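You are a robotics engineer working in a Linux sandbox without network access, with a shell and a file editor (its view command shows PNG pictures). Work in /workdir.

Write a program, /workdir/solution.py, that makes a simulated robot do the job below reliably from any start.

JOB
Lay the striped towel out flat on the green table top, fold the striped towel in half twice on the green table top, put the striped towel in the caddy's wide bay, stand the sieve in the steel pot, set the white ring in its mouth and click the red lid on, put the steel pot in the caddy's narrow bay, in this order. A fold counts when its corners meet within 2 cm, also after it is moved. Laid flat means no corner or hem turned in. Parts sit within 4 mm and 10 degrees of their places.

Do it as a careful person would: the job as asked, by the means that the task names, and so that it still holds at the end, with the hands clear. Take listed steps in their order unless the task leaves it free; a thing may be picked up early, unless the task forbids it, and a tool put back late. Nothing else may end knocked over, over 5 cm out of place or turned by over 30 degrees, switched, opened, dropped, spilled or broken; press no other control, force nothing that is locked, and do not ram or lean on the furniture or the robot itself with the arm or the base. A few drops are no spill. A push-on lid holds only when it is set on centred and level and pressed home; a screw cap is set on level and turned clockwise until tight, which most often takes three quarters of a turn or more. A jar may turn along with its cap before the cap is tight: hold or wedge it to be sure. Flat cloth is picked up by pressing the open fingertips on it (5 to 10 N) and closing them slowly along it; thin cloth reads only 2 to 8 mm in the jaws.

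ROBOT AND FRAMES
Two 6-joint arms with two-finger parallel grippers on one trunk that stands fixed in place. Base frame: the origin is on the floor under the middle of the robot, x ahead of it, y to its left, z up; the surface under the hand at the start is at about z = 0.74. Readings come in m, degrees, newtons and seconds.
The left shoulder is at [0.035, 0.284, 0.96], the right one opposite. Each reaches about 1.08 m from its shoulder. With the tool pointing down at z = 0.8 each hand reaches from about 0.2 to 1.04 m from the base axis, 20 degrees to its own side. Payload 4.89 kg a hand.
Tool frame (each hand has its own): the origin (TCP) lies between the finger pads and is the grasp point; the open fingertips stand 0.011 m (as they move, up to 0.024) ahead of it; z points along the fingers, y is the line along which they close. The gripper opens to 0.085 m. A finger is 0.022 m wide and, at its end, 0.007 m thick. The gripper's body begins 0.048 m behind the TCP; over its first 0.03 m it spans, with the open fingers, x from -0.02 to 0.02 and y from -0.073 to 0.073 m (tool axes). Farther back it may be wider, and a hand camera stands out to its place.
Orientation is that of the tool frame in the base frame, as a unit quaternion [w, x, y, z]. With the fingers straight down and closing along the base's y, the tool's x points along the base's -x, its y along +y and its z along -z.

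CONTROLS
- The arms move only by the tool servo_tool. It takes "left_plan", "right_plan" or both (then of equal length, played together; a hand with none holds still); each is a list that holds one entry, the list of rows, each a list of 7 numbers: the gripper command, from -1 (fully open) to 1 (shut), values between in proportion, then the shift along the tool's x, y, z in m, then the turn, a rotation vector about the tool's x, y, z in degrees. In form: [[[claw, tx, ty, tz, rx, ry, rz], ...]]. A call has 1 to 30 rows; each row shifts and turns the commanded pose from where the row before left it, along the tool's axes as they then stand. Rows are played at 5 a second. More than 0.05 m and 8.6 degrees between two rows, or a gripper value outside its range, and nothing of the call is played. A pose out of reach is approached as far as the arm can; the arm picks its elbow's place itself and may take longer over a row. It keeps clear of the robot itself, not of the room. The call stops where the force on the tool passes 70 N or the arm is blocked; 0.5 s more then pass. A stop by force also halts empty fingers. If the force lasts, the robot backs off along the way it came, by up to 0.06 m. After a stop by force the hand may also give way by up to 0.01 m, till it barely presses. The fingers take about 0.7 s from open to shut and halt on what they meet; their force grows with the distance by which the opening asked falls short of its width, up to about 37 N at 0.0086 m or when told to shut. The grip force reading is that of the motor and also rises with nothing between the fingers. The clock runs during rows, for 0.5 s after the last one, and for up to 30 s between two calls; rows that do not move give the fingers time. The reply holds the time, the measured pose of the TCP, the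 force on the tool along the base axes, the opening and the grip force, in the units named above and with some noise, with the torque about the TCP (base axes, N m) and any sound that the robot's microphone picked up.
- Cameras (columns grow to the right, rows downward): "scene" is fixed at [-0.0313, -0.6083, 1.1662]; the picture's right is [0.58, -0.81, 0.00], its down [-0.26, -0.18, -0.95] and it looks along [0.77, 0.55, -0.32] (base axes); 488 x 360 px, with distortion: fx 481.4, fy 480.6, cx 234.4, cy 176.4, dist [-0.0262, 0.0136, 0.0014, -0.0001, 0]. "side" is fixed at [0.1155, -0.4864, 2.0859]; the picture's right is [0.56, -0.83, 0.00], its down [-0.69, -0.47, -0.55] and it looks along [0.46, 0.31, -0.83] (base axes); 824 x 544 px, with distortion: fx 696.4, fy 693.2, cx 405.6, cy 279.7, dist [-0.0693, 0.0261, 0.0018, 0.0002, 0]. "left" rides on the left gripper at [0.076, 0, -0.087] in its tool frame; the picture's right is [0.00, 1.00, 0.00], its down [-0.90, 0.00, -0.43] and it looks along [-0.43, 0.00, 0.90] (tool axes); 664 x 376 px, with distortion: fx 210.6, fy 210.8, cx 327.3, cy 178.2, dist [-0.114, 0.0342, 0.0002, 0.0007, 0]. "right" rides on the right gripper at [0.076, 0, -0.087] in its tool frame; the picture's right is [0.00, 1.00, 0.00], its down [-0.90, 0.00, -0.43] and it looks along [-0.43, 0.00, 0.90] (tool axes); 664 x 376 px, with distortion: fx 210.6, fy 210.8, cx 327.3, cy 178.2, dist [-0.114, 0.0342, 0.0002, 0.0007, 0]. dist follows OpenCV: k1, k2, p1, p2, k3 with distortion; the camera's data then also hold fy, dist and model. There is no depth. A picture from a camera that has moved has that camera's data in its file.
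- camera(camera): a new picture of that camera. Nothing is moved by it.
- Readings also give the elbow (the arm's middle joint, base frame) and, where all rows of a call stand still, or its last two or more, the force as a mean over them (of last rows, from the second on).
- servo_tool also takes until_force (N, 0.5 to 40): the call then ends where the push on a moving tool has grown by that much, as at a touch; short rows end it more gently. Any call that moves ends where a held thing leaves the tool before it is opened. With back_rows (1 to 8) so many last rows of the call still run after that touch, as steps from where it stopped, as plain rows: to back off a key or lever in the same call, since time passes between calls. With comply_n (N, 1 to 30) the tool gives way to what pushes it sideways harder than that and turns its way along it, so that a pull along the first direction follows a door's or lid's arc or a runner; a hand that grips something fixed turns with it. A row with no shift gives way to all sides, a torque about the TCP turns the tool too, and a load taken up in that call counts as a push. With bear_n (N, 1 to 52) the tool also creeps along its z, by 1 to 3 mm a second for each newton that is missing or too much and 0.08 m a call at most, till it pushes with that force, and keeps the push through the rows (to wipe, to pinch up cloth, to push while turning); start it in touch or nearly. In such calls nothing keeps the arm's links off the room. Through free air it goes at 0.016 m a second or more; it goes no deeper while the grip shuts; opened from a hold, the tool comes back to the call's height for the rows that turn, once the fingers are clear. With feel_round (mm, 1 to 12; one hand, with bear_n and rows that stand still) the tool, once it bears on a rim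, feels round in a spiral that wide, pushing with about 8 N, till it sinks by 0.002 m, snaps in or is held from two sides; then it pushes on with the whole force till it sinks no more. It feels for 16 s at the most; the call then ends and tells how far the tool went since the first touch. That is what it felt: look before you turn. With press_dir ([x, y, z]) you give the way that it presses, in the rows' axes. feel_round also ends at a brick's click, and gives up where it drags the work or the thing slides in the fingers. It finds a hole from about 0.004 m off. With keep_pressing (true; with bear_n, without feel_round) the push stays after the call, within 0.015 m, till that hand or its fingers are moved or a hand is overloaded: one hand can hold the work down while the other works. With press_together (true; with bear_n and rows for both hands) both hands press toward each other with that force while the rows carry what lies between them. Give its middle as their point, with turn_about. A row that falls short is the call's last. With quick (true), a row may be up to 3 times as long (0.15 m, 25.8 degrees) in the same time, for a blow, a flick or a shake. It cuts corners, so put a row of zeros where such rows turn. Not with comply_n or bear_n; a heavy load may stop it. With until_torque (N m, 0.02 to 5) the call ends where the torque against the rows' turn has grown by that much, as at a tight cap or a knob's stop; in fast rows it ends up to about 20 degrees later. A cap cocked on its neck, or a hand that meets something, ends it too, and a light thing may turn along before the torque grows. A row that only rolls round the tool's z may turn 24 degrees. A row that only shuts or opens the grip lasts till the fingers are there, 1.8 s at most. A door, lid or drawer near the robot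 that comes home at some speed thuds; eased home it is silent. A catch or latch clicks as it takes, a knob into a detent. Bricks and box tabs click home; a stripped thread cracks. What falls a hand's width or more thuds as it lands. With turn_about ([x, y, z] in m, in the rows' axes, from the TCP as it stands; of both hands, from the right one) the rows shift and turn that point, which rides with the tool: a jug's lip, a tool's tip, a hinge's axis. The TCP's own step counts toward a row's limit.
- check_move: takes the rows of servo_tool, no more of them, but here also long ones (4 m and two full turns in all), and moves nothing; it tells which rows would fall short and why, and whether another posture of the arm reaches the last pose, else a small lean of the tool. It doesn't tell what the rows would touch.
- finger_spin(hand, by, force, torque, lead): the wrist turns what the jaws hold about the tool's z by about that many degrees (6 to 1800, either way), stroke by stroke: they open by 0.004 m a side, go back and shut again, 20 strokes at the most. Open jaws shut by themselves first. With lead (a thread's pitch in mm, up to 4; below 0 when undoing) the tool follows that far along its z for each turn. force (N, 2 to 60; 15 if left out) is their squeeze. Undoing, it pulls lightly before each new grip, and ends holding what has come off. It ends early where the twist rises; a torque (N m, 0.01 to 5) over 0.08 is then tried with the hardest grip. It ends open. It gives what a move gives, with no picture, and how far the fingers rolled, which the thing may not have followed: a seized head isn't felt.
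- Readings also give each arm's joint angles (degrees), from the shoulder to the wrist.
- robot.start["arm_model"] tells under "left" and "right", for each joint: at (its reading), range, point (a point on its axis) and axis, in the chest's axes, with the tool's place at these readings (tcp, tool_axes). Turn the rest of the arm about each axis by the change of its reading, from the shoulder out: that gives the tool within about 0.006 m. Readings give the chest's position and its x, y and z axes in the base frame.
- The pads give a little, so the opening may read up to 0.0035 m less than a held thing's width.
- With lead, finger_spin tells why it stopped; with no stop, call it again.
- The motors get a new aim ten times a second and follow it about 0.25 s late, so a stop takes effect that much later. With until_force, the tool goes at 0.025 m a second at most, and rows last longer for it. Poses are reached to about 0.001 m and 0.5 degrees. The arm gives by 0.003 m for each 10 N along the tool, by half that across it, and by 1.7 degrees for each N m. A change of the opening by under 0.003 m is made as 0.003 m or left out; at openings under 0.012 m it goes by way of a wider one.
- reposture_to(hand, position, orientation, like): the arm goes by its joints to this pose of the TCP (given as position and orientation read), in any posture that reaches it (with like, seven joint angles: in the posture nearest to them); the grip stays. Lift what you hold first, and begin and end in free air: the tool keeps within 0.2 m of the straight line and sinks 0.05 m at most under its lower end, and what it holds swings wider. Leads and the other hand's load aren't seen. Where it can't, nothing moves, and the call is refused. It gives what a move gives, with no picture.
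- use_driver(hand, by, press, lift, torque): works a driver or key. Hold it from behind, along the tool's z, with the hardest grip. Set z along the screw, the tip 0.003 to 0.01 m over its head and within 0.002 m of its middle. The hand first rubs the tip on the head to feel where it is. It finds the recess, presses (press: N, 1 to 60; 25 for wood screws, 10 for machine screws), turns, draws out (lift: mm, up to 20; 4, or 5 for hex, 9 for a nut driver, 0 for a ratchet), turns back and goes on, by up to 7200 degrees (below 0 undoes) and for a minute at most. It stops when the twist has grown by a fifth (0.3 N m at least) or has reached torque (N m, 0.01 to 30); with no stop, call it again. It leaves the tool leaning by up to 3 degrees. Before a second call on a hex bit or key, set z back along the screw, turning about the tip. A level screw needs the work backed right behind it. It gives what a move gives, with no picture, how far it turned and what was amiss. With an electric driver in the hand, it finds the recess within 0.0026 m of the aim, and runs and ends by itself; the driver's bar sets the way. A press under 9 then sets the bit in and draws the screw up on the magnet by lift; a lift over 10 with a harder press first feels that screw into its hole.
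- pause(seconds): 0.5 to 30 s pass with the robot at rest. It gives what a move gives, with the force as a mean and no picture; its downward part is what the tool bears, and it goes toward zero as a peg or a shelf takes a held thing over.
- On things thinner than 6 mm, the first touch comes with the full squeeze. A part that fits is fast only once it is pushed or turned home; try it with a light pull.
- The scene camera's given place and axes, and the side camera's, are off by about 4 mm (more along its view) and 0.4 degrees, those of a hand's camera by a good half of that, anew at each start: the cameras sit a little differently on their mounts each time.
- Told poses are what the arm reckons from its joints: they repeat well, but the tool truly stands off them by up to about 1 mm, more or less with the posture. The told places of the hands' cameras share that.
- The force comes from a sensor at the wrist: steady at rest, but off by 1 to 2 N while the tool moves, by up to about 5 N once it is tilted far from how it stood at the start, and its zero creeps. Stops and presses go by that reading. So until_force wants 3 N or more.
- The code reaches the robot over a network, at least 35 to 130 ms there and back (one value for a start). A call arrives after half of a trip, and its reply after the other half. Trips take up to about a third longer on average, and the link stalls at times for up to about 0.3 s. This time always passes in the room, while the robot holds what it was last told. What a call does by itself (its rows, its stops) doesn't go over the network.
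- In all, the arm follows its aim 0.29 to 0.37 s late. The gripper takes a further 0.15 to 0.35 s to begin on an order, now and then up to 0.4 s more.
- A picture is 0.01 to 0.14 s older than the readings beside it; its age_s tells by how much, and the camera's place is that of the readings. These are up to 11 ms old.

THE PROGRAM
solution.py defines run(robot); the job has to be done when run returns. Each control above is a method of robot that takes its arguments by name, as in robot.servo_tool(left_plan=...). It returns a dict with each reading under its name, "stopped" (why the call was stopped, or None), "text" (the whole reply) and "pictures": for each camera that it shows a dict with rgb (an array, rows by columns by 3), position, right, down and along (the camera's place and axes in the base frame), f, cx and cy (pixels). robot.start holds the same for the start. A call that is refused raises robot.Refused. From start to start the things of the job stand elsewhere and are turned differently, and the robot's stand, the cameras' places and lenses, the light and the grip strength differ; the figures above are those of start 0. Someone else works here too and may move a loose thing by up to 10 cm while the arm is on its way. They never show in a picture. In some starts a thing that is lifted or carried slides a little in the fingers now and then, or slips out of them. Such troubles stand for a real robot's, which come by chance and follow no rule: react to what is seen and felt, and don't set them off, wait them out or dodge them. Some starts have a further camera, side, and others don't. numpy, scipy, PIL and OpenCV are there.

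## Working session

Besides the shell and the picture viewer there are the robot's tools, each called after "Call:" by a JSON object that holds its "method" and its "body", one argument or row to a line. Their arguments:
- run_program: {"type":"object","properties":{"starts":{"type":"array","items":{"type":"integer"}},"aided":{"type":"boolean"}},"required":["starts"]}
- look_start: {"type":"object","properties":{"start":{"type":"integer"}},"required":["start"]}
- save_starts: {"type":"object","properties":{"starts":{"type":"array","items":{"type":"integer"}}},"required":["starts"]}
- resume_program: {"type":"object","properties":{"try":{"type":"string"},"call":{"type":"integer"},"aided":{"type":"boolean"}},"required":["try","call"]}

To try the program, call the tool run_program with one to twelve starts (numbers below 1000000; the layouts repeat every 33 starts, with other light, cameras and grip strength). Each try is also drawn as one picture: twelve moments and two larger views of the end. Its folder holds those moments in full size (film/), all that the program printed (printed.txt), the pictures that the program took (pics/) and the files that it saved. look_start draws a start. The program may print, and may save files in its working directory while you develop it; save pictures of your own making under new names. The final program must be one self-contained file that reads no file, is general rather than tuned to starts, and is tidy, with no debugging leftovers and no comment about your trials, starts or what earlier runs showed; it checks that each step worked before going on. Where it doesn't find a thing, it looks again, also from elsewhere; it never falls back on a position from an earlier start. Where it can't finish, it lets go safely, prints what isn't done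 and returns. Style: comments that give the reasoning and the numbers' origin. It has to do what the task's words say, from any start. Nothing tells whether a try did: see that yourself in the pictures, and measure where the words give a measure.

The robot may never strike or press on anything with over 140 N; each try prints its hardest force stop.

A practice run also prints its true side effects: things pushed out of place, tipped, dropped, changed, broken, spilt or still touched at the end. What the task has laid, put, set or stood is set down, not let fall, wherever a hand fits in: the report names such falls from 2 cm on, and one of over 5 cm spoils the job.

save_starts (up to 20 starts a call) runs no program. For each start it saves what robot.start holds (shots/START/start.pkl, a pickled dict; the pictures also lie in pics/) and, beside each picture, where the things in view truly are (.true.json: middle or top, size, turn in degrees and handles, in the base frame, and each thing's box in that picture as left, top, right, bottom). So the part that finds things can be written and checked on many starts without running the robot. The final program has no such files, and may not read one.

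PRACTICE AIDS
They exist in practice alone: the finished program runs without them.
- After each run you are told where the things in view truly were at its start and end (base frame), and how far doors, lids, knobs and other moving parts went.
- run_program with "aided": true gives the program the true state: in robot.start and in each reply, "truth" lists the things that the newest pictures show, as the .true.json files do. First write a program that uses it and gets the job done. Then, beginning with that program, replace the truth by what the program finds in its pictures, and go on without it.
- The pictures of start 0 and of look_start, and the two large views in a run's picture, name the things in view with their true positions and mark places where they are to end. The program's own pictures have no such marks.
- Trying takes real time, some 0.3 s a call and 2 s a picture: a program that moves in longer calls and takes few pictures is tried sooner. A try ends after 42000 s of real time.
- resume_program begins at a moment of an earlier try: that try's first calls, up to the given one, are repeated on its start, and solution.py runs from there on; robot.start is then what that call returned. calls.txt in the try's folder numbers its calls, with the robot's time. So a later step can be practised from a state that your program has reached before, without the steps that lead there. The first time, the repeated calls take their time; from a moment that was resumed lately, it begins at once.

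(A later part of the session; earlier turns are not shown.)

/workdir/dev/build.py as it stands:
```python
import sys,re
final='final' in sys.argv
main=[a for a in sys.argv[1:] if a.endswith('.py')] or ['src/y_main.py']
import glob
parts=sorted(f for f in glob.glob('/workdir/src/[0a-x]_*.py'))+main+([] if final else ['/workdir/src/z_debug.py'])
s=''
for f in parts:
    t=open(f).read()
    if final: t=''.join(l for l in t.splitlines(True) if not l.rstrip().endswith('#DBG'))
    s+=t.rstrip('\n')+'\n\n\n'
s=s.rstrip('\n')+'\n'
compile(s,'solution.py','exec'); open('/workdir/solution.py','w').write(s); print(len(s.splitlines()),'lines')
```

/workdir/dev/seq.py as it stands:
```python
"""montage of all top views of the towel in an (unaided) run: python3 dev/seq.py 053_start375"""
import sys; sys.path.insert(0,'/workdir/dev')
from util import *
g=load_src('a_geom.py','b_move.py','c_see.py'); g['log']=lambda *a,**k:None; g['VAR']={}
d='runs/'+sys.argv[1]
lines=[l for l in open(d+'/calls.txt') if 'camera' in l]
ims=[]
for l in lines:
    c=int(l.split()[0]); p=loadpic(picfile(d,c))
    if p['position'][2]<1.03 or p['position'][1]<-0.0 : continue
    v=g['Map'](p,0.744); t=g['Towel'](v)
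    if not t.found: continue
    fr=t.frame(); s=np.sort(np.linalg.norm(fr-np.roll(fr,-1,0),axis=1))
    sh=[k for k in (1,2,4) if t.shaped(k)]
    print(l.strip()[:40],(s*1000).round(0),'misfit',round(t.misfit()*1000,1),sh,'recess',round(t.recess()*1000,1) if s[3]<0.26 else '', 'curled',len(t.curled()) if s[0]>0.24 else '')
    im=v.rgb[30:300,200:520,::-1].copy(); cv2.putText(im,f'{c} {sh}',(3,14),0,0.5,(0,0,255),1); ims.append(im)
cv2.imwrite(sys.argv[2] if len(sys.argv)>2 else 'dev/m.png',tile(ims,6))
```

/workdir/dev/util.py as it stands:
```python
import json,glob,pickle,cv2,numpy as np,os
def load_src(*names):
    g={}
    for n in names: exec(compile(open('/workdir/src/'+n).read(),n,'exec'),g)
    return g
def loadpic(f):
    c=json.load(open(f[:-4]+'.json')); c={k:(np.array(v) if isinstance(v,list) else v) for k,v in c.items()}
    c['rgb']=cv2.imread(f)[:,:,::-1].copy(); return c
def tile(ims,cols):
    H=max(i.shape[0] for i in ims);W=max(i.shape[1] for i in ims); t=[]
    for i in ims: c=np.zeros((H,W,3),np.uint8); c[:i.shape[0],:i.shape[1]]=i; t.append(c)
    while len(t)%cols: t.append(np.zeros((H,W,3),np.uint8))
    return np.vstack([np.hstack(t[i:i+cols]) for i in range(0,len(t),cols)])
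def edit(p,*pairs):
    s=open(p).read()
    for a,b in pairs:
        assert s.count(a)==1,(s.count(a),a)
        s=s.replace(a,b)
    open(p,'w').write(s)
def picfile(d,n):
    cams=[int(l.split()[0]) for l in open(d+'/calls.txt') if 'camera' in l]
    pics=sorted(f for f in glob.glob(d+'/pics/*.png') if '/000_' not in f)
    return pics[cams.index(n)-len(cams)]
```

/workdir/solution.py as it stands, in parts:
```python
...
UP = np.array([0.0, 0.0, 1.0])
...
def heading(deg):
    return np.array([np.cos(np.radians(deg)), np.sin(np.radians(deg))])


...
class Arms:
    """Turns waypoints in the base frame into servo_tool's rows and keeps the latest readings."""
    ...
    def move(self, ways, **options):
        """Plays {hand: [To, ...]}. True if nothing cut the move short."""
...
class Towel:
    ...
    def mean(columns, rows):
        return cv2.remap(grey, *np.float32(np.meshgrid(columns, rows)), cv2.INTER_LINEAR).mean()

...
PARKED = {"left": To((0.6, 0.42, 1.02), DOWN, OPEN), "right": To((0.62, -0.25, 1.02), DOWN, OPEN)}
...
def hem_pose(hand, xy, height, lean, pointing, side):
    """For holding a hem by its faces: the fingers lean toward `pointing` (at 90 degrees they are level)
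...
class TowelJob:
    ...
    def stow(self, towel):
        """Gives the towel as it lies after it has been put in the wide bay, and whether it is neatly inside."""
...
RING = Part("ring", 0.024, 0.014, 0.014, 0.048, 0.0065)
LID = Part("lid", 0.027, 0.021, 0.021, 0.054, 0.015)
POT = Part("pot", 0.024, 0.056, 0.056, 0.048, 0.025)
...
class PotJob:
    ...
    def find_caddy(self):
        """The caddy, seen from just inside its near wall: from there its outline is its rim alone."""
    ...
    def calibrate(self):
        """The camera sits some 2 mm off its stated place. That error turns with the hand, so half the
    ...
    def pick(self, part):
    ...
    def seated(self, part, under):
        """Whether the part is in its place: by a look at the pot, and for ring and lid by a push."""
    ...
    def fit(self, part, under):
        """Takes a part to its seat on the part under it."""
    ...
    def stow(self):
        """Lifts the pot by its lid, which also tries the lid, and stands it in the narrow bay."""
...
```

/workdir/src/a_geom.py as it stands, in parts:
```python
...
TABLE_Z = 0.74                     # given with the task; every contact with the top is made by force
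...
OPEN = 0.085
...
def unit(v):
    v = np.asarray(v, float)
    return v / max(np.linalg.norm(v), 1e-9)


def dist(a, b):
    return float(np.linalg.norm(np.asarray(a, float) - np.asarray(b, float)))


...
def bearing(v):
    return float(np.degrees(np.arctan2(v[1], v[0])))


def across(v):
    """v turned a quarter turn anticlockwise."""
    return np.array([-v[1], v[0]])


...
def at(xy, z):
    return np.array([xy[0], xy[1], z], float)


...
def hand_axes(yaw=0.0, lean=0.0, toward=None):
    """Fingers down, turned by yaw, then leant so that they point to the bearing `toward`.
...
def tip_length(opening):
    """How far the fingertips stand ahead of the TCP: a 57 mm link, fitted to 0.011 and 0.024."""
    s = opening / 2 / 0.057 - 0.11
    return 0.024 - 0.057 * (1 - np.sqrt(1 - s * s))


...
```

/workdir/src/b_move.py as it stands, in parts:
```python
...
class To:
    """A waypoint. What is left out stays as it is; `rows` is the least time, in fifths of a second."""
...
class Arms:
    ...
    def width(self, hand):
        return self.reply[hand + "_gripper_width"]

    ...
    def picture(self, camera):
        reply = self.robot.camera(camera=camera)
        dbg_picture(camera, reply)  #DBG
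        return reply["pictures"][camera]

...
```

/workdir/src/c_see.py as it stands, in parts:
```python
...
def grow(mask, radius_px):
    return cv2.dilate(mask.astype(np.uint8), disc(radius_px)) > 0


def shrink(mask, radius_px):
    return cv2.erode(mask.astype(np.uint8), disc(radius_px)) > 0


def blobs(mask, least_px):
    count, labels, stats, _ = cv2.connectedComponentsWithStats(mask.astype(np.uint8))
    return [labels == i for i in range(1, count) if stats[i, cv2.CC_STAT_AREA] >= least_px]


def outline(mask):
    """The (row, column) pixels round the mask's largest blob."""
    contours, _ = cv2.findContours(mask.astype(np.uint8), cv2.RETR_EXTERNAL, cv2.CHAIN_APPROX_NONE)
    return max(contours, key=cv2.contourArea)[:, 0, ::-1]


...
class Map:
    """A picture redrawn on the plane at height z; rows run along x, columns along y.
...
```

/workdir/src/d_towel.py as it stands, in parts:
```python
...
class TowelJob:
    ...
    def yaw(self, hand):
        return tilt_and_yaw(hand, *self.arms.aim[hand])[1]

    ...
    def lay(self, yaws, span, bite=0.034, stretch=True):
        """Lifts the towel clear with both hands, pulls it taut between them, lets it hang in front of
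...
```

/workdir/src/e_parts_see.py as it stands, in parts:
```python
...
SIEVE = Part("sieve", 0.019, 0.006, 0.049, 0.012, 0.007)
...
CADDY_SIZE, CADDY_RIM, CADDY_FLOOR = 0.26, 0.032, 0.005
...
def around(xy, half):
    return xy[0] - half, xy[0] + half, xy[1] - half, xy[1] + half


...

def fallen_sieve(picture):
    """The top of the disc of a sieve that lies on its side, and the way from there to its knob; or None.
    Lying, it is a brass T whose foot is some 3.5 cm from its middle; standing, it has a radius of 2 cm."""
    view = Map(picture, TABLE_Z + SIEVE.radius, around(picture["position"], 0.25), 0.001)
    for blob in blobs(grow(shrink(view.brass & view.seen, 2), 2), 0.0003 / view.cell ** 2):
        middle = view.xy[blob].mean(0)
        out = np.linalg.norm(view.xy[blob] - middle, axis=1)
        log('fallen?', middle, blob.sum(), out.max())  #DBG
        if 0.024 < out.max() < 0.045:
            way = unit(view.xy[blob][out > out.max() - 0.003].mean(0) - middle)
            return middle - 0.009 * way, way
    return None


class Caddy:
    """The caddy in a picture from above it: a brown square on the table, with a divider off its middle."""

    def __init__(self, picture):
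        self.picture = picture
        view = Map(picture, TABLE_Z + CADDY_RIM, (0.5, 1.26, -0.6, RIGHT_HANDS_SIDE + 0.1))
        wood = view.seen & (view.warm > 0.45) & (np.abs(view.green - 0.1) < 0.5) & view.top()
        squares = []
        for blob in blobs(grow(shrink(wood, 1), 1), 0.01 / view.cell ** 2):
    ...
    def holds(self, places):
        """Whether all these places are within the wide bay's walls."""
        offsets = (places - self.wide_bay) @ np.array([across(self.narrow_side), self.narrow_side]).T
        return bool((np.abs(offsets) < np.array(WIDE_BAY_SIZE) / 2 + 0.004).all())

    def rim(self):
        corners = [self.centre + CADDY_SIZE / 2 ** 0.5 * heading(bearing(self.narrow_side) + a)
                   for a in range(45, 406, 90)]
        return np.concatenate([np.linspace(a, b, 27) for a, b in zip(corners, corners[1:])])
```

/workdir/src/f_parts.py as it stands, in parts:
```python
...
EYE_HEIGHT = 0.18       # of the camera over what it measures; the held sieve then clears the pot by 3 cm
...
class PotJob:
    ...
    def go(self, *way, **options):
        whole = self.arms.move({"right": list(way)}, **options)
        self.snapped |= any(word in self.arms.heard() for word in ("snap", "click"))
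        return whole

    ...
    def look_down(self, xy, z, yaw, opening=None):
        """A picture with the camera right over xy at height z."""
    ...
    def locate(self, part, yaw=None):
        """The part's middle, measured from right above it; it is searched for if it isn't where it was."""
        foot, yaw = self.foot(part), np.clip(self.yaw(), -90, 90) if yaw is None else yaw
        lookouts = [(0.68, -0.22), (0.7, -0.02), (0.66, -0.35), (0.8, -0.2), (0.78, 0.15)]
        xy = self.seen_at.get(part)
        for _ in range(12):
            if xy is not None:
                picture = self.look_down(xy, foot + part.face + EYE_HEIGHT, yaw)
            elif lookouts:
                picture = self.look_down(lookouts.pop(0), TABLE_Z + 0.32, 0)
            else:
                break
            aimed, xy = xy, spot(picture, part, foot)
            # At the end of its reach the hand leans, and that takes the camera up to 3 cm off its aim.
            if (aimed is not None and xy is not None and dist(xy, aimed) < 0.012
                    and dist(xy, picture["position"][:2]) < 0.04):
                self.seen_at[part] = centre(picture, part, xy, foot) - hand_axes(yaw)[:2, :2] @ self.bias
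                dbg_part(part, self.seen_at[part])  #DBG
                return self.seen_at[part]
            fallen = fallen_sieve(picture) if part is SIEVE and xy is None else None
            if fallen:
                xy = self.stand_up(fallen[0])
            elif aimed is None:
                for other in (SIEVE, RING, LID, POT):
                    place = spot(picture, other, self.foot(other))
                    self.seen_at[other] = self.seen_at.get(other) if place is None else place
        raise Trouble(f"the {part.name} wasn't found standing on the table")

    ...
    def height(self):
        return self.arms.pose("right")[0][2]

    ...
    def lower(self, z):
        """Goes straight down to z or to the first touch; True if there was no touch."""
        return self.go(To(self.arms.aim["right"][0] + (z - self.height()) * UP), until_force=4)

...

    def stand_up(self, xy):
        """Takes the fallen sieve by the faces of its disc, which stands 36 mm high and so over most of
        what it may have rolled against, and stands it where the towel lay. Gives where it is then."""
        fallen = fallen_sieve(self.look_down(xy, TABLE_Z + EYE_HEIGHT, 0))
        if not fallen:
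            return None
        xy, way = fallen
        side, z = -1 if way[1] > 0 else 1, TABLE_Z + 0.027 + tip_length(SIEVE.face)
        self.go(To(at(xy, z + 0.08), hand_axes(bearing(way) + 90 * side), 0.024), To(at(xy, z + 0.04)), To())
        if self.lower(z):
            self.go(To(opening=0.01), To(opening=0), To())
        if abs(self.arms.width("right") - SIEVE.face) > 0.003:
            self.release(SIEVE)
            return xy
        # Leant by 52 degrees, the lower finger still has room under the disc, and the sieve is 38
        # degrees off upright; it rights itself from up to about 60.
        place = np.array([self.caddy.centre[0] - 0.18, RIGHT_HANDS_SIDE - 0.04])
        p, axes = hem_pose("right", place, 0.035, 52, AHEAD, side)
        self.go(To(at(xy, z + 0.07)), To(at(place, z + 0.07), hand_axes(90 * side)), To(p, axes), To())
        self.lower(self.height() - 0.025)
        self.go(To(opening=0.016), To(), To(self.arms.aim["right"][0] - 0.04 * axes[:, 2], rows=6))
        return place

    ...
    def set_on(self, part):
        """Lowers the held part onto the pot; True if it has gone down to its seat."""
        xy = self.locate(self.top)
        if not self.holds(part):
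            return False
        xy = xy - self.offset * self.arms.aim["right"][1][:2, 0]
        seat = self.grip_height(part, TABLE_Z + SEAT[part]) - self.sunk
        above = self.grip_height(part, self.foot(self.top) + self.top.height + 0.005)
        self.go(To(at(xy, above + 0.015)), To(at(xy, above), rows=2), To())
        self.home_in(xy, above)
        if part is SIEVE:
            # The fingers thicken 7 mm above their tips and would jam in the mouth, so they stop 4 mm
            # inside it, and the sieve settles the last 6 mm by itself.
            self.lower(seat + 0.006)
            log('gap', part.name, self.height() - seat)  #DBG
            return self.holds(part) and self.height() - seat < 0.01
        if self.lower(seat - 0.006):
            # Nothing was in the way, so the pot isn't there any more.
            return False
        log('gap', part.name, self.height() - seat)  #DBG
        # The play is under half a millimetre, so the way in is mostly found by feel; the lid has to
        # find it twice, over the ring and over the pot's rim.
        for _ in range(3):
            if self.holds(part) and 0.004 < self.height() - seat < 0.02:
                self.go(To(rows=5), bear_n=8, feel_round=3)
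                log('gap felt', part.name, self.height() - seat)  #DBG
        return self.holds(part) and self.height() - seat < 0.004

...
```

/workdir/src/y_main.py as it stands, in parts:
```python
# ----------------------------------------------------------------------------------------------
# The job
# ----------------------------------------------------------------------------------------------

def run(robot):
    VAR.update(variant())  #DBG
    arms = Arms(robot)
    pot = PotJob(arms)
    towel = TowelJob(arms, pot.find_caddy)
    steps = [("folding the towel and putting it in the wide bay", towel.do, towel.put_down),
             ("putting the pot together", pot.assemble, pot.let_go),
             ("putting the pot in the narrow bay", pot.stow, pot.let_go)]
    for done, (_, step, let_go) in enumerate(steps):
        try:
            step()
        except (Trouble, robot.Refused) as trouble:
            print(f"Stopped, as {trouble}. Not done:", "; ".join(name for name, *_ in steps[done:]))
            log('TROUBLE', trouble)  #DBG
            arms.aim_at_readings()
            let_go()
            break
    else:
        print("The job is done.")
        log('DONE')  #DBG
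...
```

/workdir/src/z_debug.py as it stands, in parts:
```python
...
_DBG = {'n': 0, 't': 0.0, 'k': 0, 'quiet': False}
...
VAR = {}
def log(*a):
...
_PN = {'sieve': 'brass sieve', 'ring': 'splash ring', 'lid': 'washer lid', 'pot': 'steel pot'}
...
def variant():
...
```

```bash
cd /workdir && python3 dev/seq.py 055_start412 /tmp/m412.png | cut -c1-110; cat > /tmp/stain.py <<'E'
import sys; sys.path.insert(0,'/workdir/dev')
from util import *
g={}; exec(open('/workdir/solution.py').read(),g)
for d in sorted(glob.glob('runs/055_start*')):
    fs=sorted(glob.glob(d+'/pics/*_right.png'))
    out=[]
    for f in fs:
        p=loadpic(f)
        if not(1.04<p['position'][2]<1.13 and p['position'][1]<-0.15 and int(f.split('/')[-1][:3])>60): continue
        v=g['Map'](p,0.759,g['around'](p['position'],0.25),0.001)
        for b in g['blobs'](g['grow'](g['shrink'](v.brass&v.seen,2),2),60):
            out.append((f[-13:-10],(v.xy[b].mean(0)*1000).round().astype(int).tolist(),int(b.sum()),round(float(np.median(v.warm[b])),2),round(float(np.percentile(v.warm[b],90)),2)))
    print(d[-3:],out[:7])
E
python3 /tmp/stain.py
```

```text
2 2.1 s camera [ 88. 124. 245. 288.] misfit 48.1 [] recess  curled 
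4 3.5 s camera [ 86. 132. 243. 282.] misfit 55.3 [] recess  curled 
11 20.8 s camera [148. 182. 549. 586.] misfit 86.9 [] recess  curled 
20 44.8 s camera [225. 225. 476. 476.] misfit 118.7 [] recess  curled 
32 73.0 s camera [110. 133. 252. 262.] misfit 31.7 [] recess  curled 
40 94.6 s camera [118. 169. 572. 603.] misfit 76.3 [] recess  curled 
49 119.1 s camera [244. 244. 472. 472.] misfit 153.8 [] recess  curled 4
59 142.2 s camera [256. 278. 385. 402.] misfit 15.4 [] recess  curled 1
61 143.6 s camera [257. 278. 386. 404.] misfit 14.6 [] recess  curled 0
76 177.0 s camera [266. 280. 400. 413.] misfit 9.0 [1] recess  curled 1
82 208.9 s camera [266. 280. 398. 414.] misfit 8.5 [1] recess  curled 1
97 240.2 s camera [274. 274. 407. 413.] misfit 5.0 [1] recess  curled 0
115 273.7 s camera [136. 141. 413. 421.] misfit 6.3 [2] recess  curled 
121 286.3 s camera [138. 139. 418. 418.] misfit 6.6 [2] recess  curled 
135 314.9 s camera [137. 142. 209. 210.] misfit 4.1 [4] recess 4.9 curled 
144 332.5 s camera [118. 216. 222. 331.] misfit 118.2 [] recess  curled 
150 349.5 s camera [145. 162. 449. 532.] misfit 88.0 [] recess  curled 
159 373.3 s camera [113. 259. 389. 399.] misfit 89.4 [] recess  curled 
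161 374.7 s camera [114. 258. 360. 400.] misfit 74.2 [] recess  curled 
168 392.9 s camera [130. 154. 529. 581.] misfit 63.1 [] recess  curled 
177 417.0 s camera [229. 236. 255. 473.] misfit 38.2 [] recess  curled 
187 439.6 s camera [270. 270. 390. 390.] misfit 220.9 [] recess  curled 3
197 463.1 s camera [ 72. 282. 413. 417.] misfit 107.7 [] recess  curled 
204 476.3 s camera [104. 280. 400. 402.] misfit 97.5 [] recess  curled 
211 495.1 s camera [179. 179. 641. 641.] misfit 125.4 [] recess  curled 
220 517.1 s camera [235. 235. 468. 468.] misfit 112.0 [] recess  curled 
230 539.9 s camera [272. 284. 339. 405.] misfit 24.5 [] recess  curled 1
239 561.5 s camera [268. 288. 324. 405.] misfit 31.7 [] recess  curled 1
241 563.0 s camera [269. 290. 317. 406.] misfit 37.0 [] recess  curled 1
251 587.5 s camera [118. 131. 300. 319.] misfit 40.1 [] recess  curled 
259 607.0 s camera [ 58. 206. 516. 587.] misfit 118.1 [] recess  curled 
268 629.8 s camera [  1. 291. 404. 496.] misfit 58.2 [] recess  curled 
277 651.3 s camera [272. 275. 401. 414.] misfit 9.2 [1] recess  curled 0
293 684.0 s camera [274. 274. 408. 413.] misfit 6.0 [1] recess  curled 0
311 719.0 s camera [136. 142. 414. 423.] misfit 7.2 [2] recess  curled 
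317 731.1 s camera [138. 140. 416. 419.] misfit 5.0 [2] recess  curled 
331 759.4 s camera [138. 142. 208. 211.] misfit 3.7 [4] recess 4.9 curled 
339 775.7 s camera [138. 141. 208. 210.] misfit 3.8 [4] recess 4.6 curled 
390 [('161', [636, -185], 1111, 0.81, 1.14)]
391 [('184', [670, -194], 106, 0.82, 0.98), ('203', [650, -194], 1272, 0.81, 1.11), ('223', [883, -137], 543, 1.14, 1.35), ('227', [869, -131], 162, 1.08, 1.27), ('230', [880, -139], 436, 1.17, 1.35), ('230', [870, -177], 131, 0.83, 0.98)]
392 [('237', [723, -299], 1239, 0.8, 1.05), ('253', [717, -305], 175, 0.54, 0.97), ('255', [717, -306], 188, 0.62, 0.92), ('257', [722, -297], 1200, 0.82, 1.1)]
393 [('238', [715, -212], 1268, 0.79, 1.18), ('252', [716, -209], 1059, 0.79, 1.18), ('254', [715, -208], 1000, 0.79, 1.2), ('256', [713, -211], 1276, 1.0, 1.42)]
394 [('179', [878, -259], 82, 0.34, 0.39), ('183', [655, -214], 462, 0.76, 1.07)]
395 []
396 [('147', [637, -125], 631, 0.89, 1.04), ('169', [626, -126], 1287, 1.01, 1.28)]
397 [('125', [673, -165], 176, 0.8, 0.96), ('145', [653, -166], 1201, 0.92, 1.17)]
398 [('139', [674, -245], 540, 0.81, 1.05)]
408 [('119', [693, -162], 865, 0.81, 0.99), ('134', [699, -165], 532, 0.79, 0.97), ('137', [699, -165], 528, 0.8, 0.96), ('139', [685, -165], 1266, 0.98, 1.21)]
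412 [('390', [727, -202], 1022, 0.77, 1.08), ('404', [727, -202], 989, 0.79, 1.14), ('406', [727, -202], 1032, 0.8, 1.15), ('408', [723, -204], 1252, 1.04, 1.41)]
417 [('167', [667, -132], 258, 0.98, 1.21), ('186', [649, -131], 1254, 1.03, 1.4)]
```

```bash
cd /workdir && python3 -c "
import cv2
im=cv2.imread('/tmp/m412.png'); print(im.shape); cv2.imwrite('/tmp/a.png',cv2.resize(im,None,fx=0.8,fy=0.8,interpolation=cv2.INTER_AREA))"; sed -n 133,146p runs/055_start412/calls.txt | tr '\n' ';'; sed -n '/def carry_to/,/# ---- the whole/p' solution.py
```

```text
(1890, 1920, 3)
133 312.4 s servo_tool;134 314.8 s servo_tool;135 314.9 s camera;136 316.6 s servo_tool;137 316.7 s camera;138 318.8 s servo_tool;139 320.2 s servo_tool;140 323.5 s servo_tool;141 326.5 s servo_tool;142 329.6 s servo_tool;143 332.3 s servo_tool;144 332.5 s camera;145 335.9 s servo_tool;146 337.4 s servo_tool;    def carry_to(self, towel, caddy):
        """Lays the folded towel in the wide bay, crease first. False if it wasn't lifted."""
        arms = self.arms
        near_right, near_left, far_left, far_right = towel.frame()
        depth = (far_left + far_right - near_left - near_right) / 2
        inward, length, width = unit(depth), dist(depth, 0), dist(near_left + far_left, near_right + far_right) / 2
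        # As near to the four corners, which are on the left, as it can be held and still hang straight.
        aside = 0.012
        hold = Hold("right", -1, width / 2 - aside)
        places = self.take_at_edge([hold], [near_left], depth, 4)
        if not places:
            return False
        along = across(caddy.narrow_side)
        along = along * np.sign(along[0])
        hang = length - self.bite
        # The fingertips end 57 mm from the near wall, leaning by 22 degrees at most. That leaves the
        # crease 1 cm short of the far wall, and the finger's links clear of a pot in front of the caddy.
        end = caddy.wide_bay - (WIDE_BAY_SIZE[0] / 2 - 0.057) * along + aside * across(along)

        def station(ahead, height, lean, rows):
            return To(*hem_pose("right", end + ahead * along, CADDY_FLOOR + height, lean, along, hold.side), rows=rows)

        # The crease is carried 9 cm high, over the tallest of the parts.
        way = self.lift(hold, places[0], inward, hang + 0.02, ahead=0.1)
        way.append(To(*hem_pose("right", places[0] + 0.14 * inward, hang + 0.09, 5, inward, hold.side), rows=3))
        way += [station(0.22, hang + 0.085, 5, 14), To(rows=2)]
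        if arms.move({"right": way}) and self.holding("right"):
            # It comes down behind the far wall and is drawn in over it along the curve of a dragged
            # chain. With any slack, the lowest layer would bulge out backward and stay so.
            arms.move({"right": [station(0.22, hang + 0.005, 5, 4), station(0.18, 0.17, 10, 4),
                                 station(0.117, 0.13, 15, 4), station(0.06, 0.09, 22, 4),
                                 station(0.015, 0.048, 22, 4), station(0, 3 * LAYER + ABOVE, 22, 3), To()]})
            # The way back is upward, as the bay's wall is close behind.
            self.set_down(["right"], at(-along, 1))
        else:
            self.put_down()
        return True

    def stow(self, towel):
        """Gives the towel as it lies after it has been put in the wide bay, and whether it is neatly inside."""
        for _ in range(3):
            towel = self.turn_packet(towel)
            if not self.hems_on(towel):
                return towel, False
            self.park("left")
            if self.carry_to(towel, self.find_caddy()):
                break
            towel = self.look(towel.centre, 0.98, 4)
        caddy = self.find_caddy()
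        towel = Towel(Map(caddy.picture, TABLE_Z + CADDY_FLOOR + 4 * LAYER))
        if towel.found and caddy.holds(towel.rim):
            return towel, towel.shaped(4)
        return self.look(self.middle), False

    # ---- the whole
```

View /tmp/a.png

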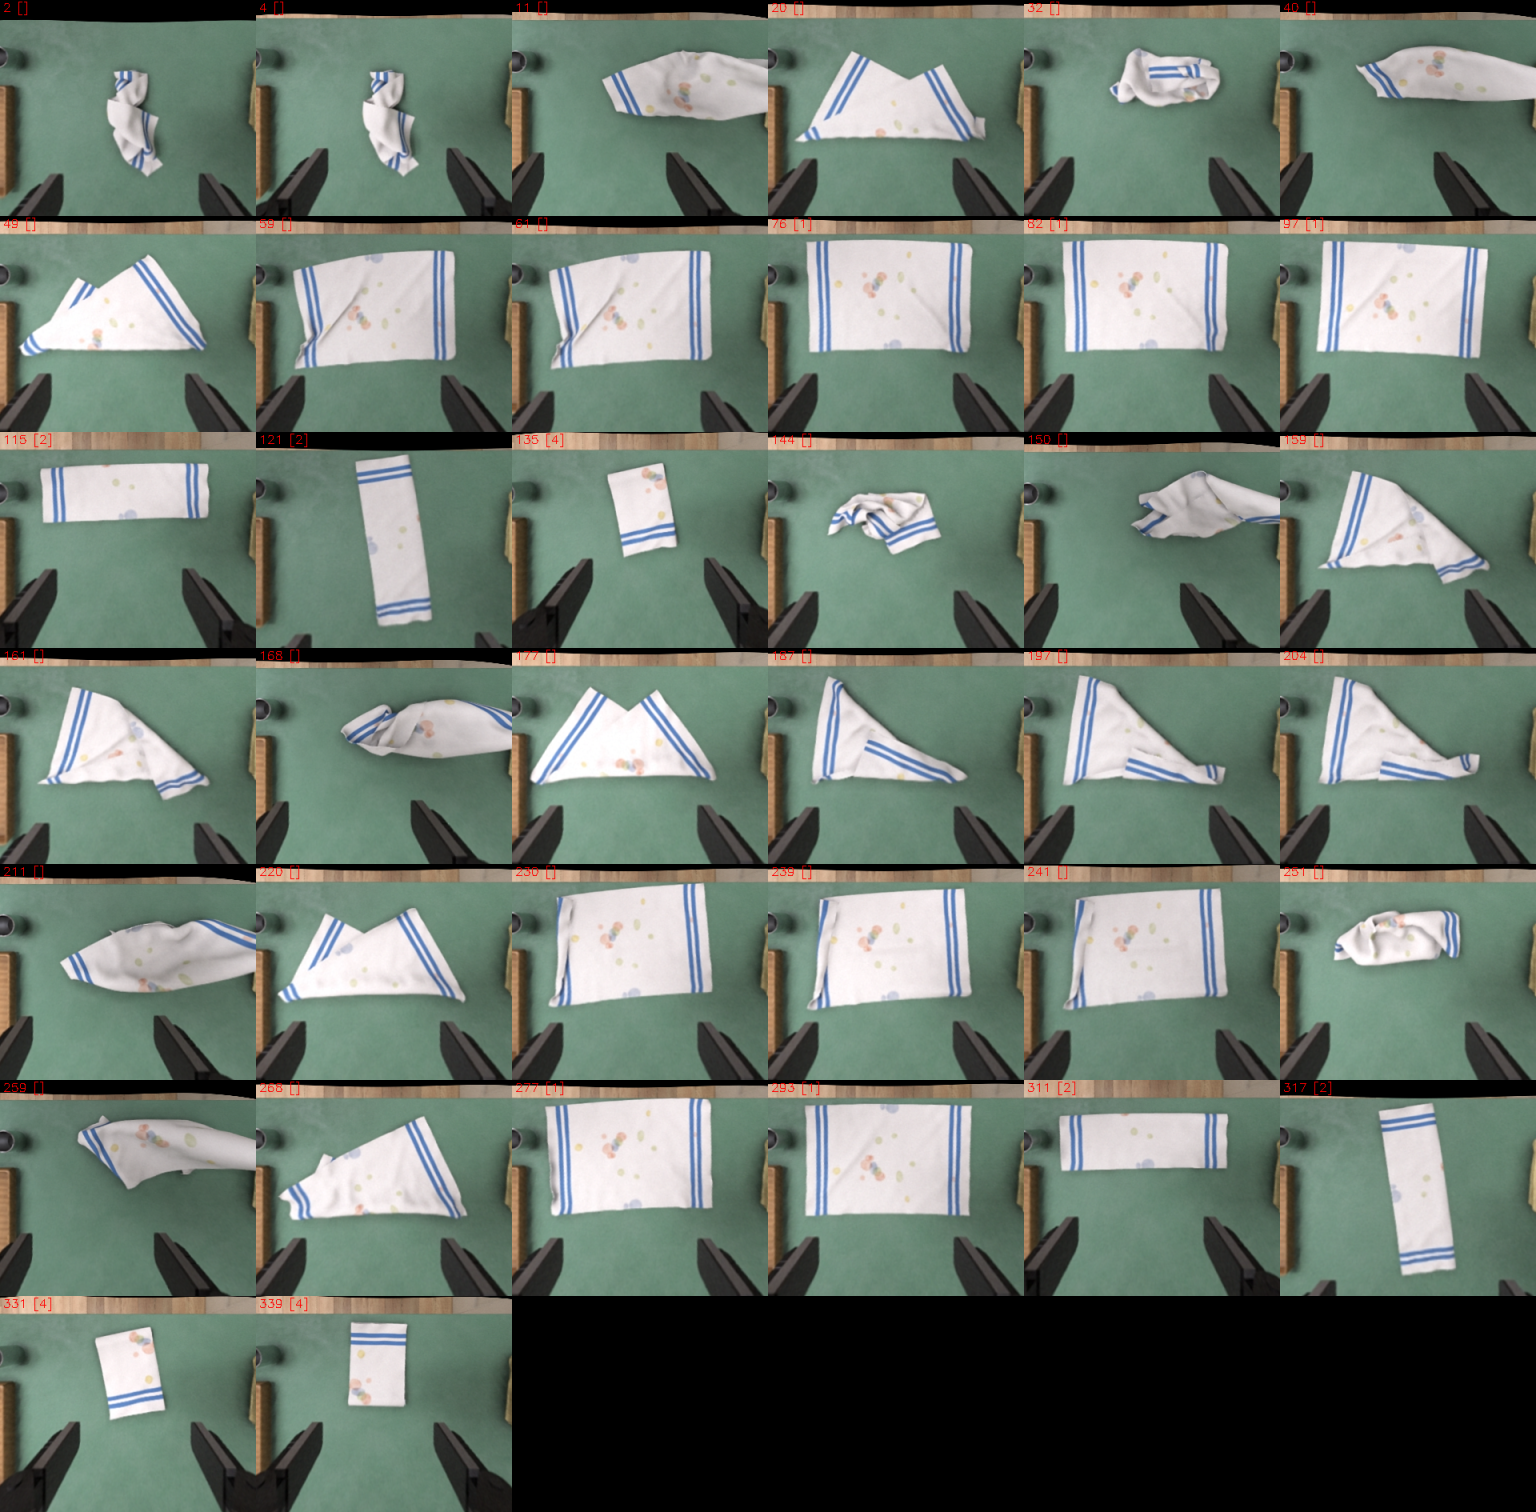

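```bash
cd /workdir && cp src/e_parts_see.py dev/e_parts_see_055.py && cp src/f_parts.py dev/f_parts_055.py && python3 - <<'E'
import sys; sys.path.insert(0,'dev')
from util import edit
s=open('src/e_parts_see.py').read()
old=s[s.index('def fallen_sieve'):s.index('class Caddy:')]
edit('src/e_parts_see.py',(old,'''def stray_sieve(picture):
    """The middle of the brass that shows and the way from there to its farthest end, or None.

    What is under 5 mm wide is left out, as wood and green mix to brass along the caddy's outline. That
    may cut the stem, so the knob is joined to the disc again. The towel's yellow stains are paler.
    """
    view = Map(picture, TABLE_Z + SIEVE.radius, around(picture["position"], 0.25), 0.001)
    pieces = [view.xy[blob] for blob in blobs(grow(shrink(view.brass & view.seen, 2), 2), 0.00005 / view.cell ** 2)
              if np.percentile(view.warm[blob], 90) > 0.75 and blob.sum() * view.cell ** 2 < 0.003]
    if not pieces:
        return None
    largest = max(pieces, key=len).mean(0)
    brass = np.concatenate([p for p in pieces if dist(p.mean(0), largest) < SIEVE.height])
    middle = brass.mean(0)
    out = np.linalg.norm(brass - middle, axis=1)
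    log('stray', middle, [len(p) for p in pieces], out.max())  #DBG
    return middle, brass[out > out.max() - 0.003].mean(0) - middle


'''),
('''    def rim(self):
''','''    def covers(self, xy):
        offsets = (xy - self.centre) @ np.array([across(self.narrow_side), self.narrow_side]).T
        return np.abs(offsets).max() < CADDY_SIZE / 2

    def rim(self):
'''))
s=open('src/f_parts.py').read()
old=s[s.index('    def stand_up'):s.index('        if abs(self.arms.width("right") - SIEVE.face)')]
edit('src/f_parts.py',(old,'''    def stand_up(self, xy):
        """Takes the fallen sieve by the faces of its disc, which stands 36 mm high and so over most of
        what it may have rolled against, and stands it where the towel lay. Gives where it is then."""
        stray = stray_sieve(self.look_down(xy, TABLE_Z + EYE_HEIGHT, 0, OPEN))
        if not stray:
            return None
        middle, way = stray
        # Lying, it is a T whose foot is some 3.5 cm from its middle; standing, it has a radius of 2 cm.
        if dist(way, 0) < 0.023:
            return middle
        xy, side = middle - 0.007 * unit(way), -1 if way[1] > 0 else 1
        # In the caddy it lies higher, which lets the fingertips stay over the walls.
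        z = TABLE_Z + (CADDY_RIM + 0.002 if self.caddy.covers(xy) else 0.027) + tip_length(SIEVE.face)
        self.go(To(at(xy, z + 0.08), hand_axes(bearing(way) + 90 * side), 0.024), To(at(xy, z + 0.04)), To())
        if self.lower(z) or self.height() < z + 0.006:
            self.go(To(opening=0.01), To(opening=0), To())
'''),
('''                picture = self.look_down(lookouts.pop(0), TABLE_Z + 0.32, 0)
''','''                picture = self.look_down(lookouts.pop(0), TABLE_Z + 0.32, 0, None if self.load else OPEN)
'''),
('''            fallen = fallen_sieve(picture) if part is SIEVE and xy is None else None
            if fallen:
                xy = self.stand_up(fallen[0])
''','''            stray = stray_sieve(picture) if part is SIEVE and xy is None else None
            if stray:
                xy = self.stand_up(stray[0])
'''),
('''        xy = self.locate(self.top)
        if not self.holds(part):
''','''        # Turned sideways for this look, the hand keeps the part over the table, not over the caddy.
        xy = self.locate(self.top, 90 if self.yaw() > 0 else -90)
        if not self.holds(part):
'''))
E
cat > /tmp/f391.py <<'E'
import sys; sys.path.insert(0,'/workdir/dev')
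from util import *
g=load_src('a_geom.py','b_move.py','c_see.py','d_towel.py','e_parts_see.py'); g['log']=lambda *a:0; g['VAR']={}
np.set_printoptions(precision=3,suppress=True)
for n in (203,207,209,219,221,223,225,227,230,232):
    p=loadpic(f'dev/keep/391/{n}_right.png'); r=g['stray_sieve'](p); print(n,r and (r[0],r[1],round(g['dist'](r[1],0),3)))
# false alarms: right-hand pictures taken after the ring covers the sieve or with the lid on
bad=0;n=0
for d in sorted(glob.glob('runs/055_start*')):
    if d.endswith('391'): continue
    for f in sorted(glob.glob(d+'/pics/*_right.png'))[-4:]:
        r=g['stray_sieve'](loadpic(f)); n+=1
        if r: print(f,r)
print(n)
E
python3 /tmp/f391.py
```

```text
203 (array([ 0.65 , -0.194]), array([-0.,  0.]), 0.0)
207 (array([ 0.653, -0.191]), array([ 0.011, -0.001]), 0.011)
209 (array([ 0.653, -0.189]), array([-0.001, -0.01 ]), 0.01)
219 (array([ 0.879, -0.149]), array([-0.009, -0.034]), 0.035)
221 None
223 (array([ 0.883, -0.137]), array([ 0.005, -0.002]), 0.006)
225 (array([ 0.871, -0.156]), array([-0.002, -0.027]), 0.027)
227 (array([ 0.869, -0.131]), array([ 0.   , -0.002]), 0.002)
230 (array([ 0.878, -0.147]), array([-0.009, -0.035]), 0.036)
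232 None
44
```

```bash
cd /workdir && cat > dev/p7.py <<'E'
def run(robot):
    VAR.update(variant()); _DBG['notowel']=True
    arms = Arms(robot); pot = PotJob(arms)
    arms.move({"left":[PARKED["left"]]},quick=True)
    pot.find_caddy()
    try:
        potxy=pot.locate(POT)
        for rep in range(3):
            if not pot.pick(SIEVE): continue
            now=arms.aim['right'][0]; k=VAR['kind']
            if k=='bay':
                d=VAR['dir']; xy=pot.caddy.centre+VAR['off']; side=-1 if d>0 else 1
                p,ax=hem_pose('right',xy,0.085,VAR.get('lean',62),heading(d),side)
                pot.go(To(at(now,0.89)),To(at(xy,0.89),hand_axes(d+90*side)),To(p,ax),To(rows=2),To(opening=0.04),To(rows=6),To(p+0.1*UP))
            else:
                xy=potxy+VAR['off']
                pot.go(To(at(now,0.885)),To(at(xy,0.888),hand_axes(90)),To(rows=2),To(opening=0.04),To(rows=6))
            pot.load=None
            pot.look_down(xy,TABLE_Z+0.3,0,OPEN)
            t=_DBG['truth'].get(_PN['sieve'])
            log('DROP',t and (t['centre'],t['tilt']))
            if not t or t['tilt']>20 or k=='bay': break
        pot.calibrate()
        if not pot.seated(SIEVE,POT): pot.fit(SIEVE,POT)
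        for part,under in ((RING,POT),(LID,RING)): pot.fit(part,under)
        pot.stow(); log('DONE')
    except Trouble as e: log('TROUBLE',e)
E
python3 - <<'E'
import json
V=[dict(kind='bay',dir=-40,off=[-0.07,0.06]),dict(kind='bay',dir=40,off=[-0.08,0.07]),dict(kind='bay',dir=10,off=[-0.03,0.03]),
dict(kind='bay',dir=-60,off=[-0.08,-0.06]),dict(kind='bay',dir=60,off=[-0.05,0.08]),dict(kind='bay',dir=-10,off=[-0.11,0.03]),
dict(kind='rim',off=[0.025,0.0]),dict(kind='rim',off=[0.018,0.018]),dict(kind='rim',off=[0.0,0.028]),dict(kind='rim',off=[0.0,-0.025]),dict(kind='rim',off=[0.03,-0.01]),dict(kind='rim',off=[0.012,0.008])]
json.dump(V,open('/tmp/var.json','w')); open('/tmp/ctr','w').write('0')
E
chmod 666 /tmp/ctr; python3 dev/build.py dev/p7.py
```

```text
2063 lines
```

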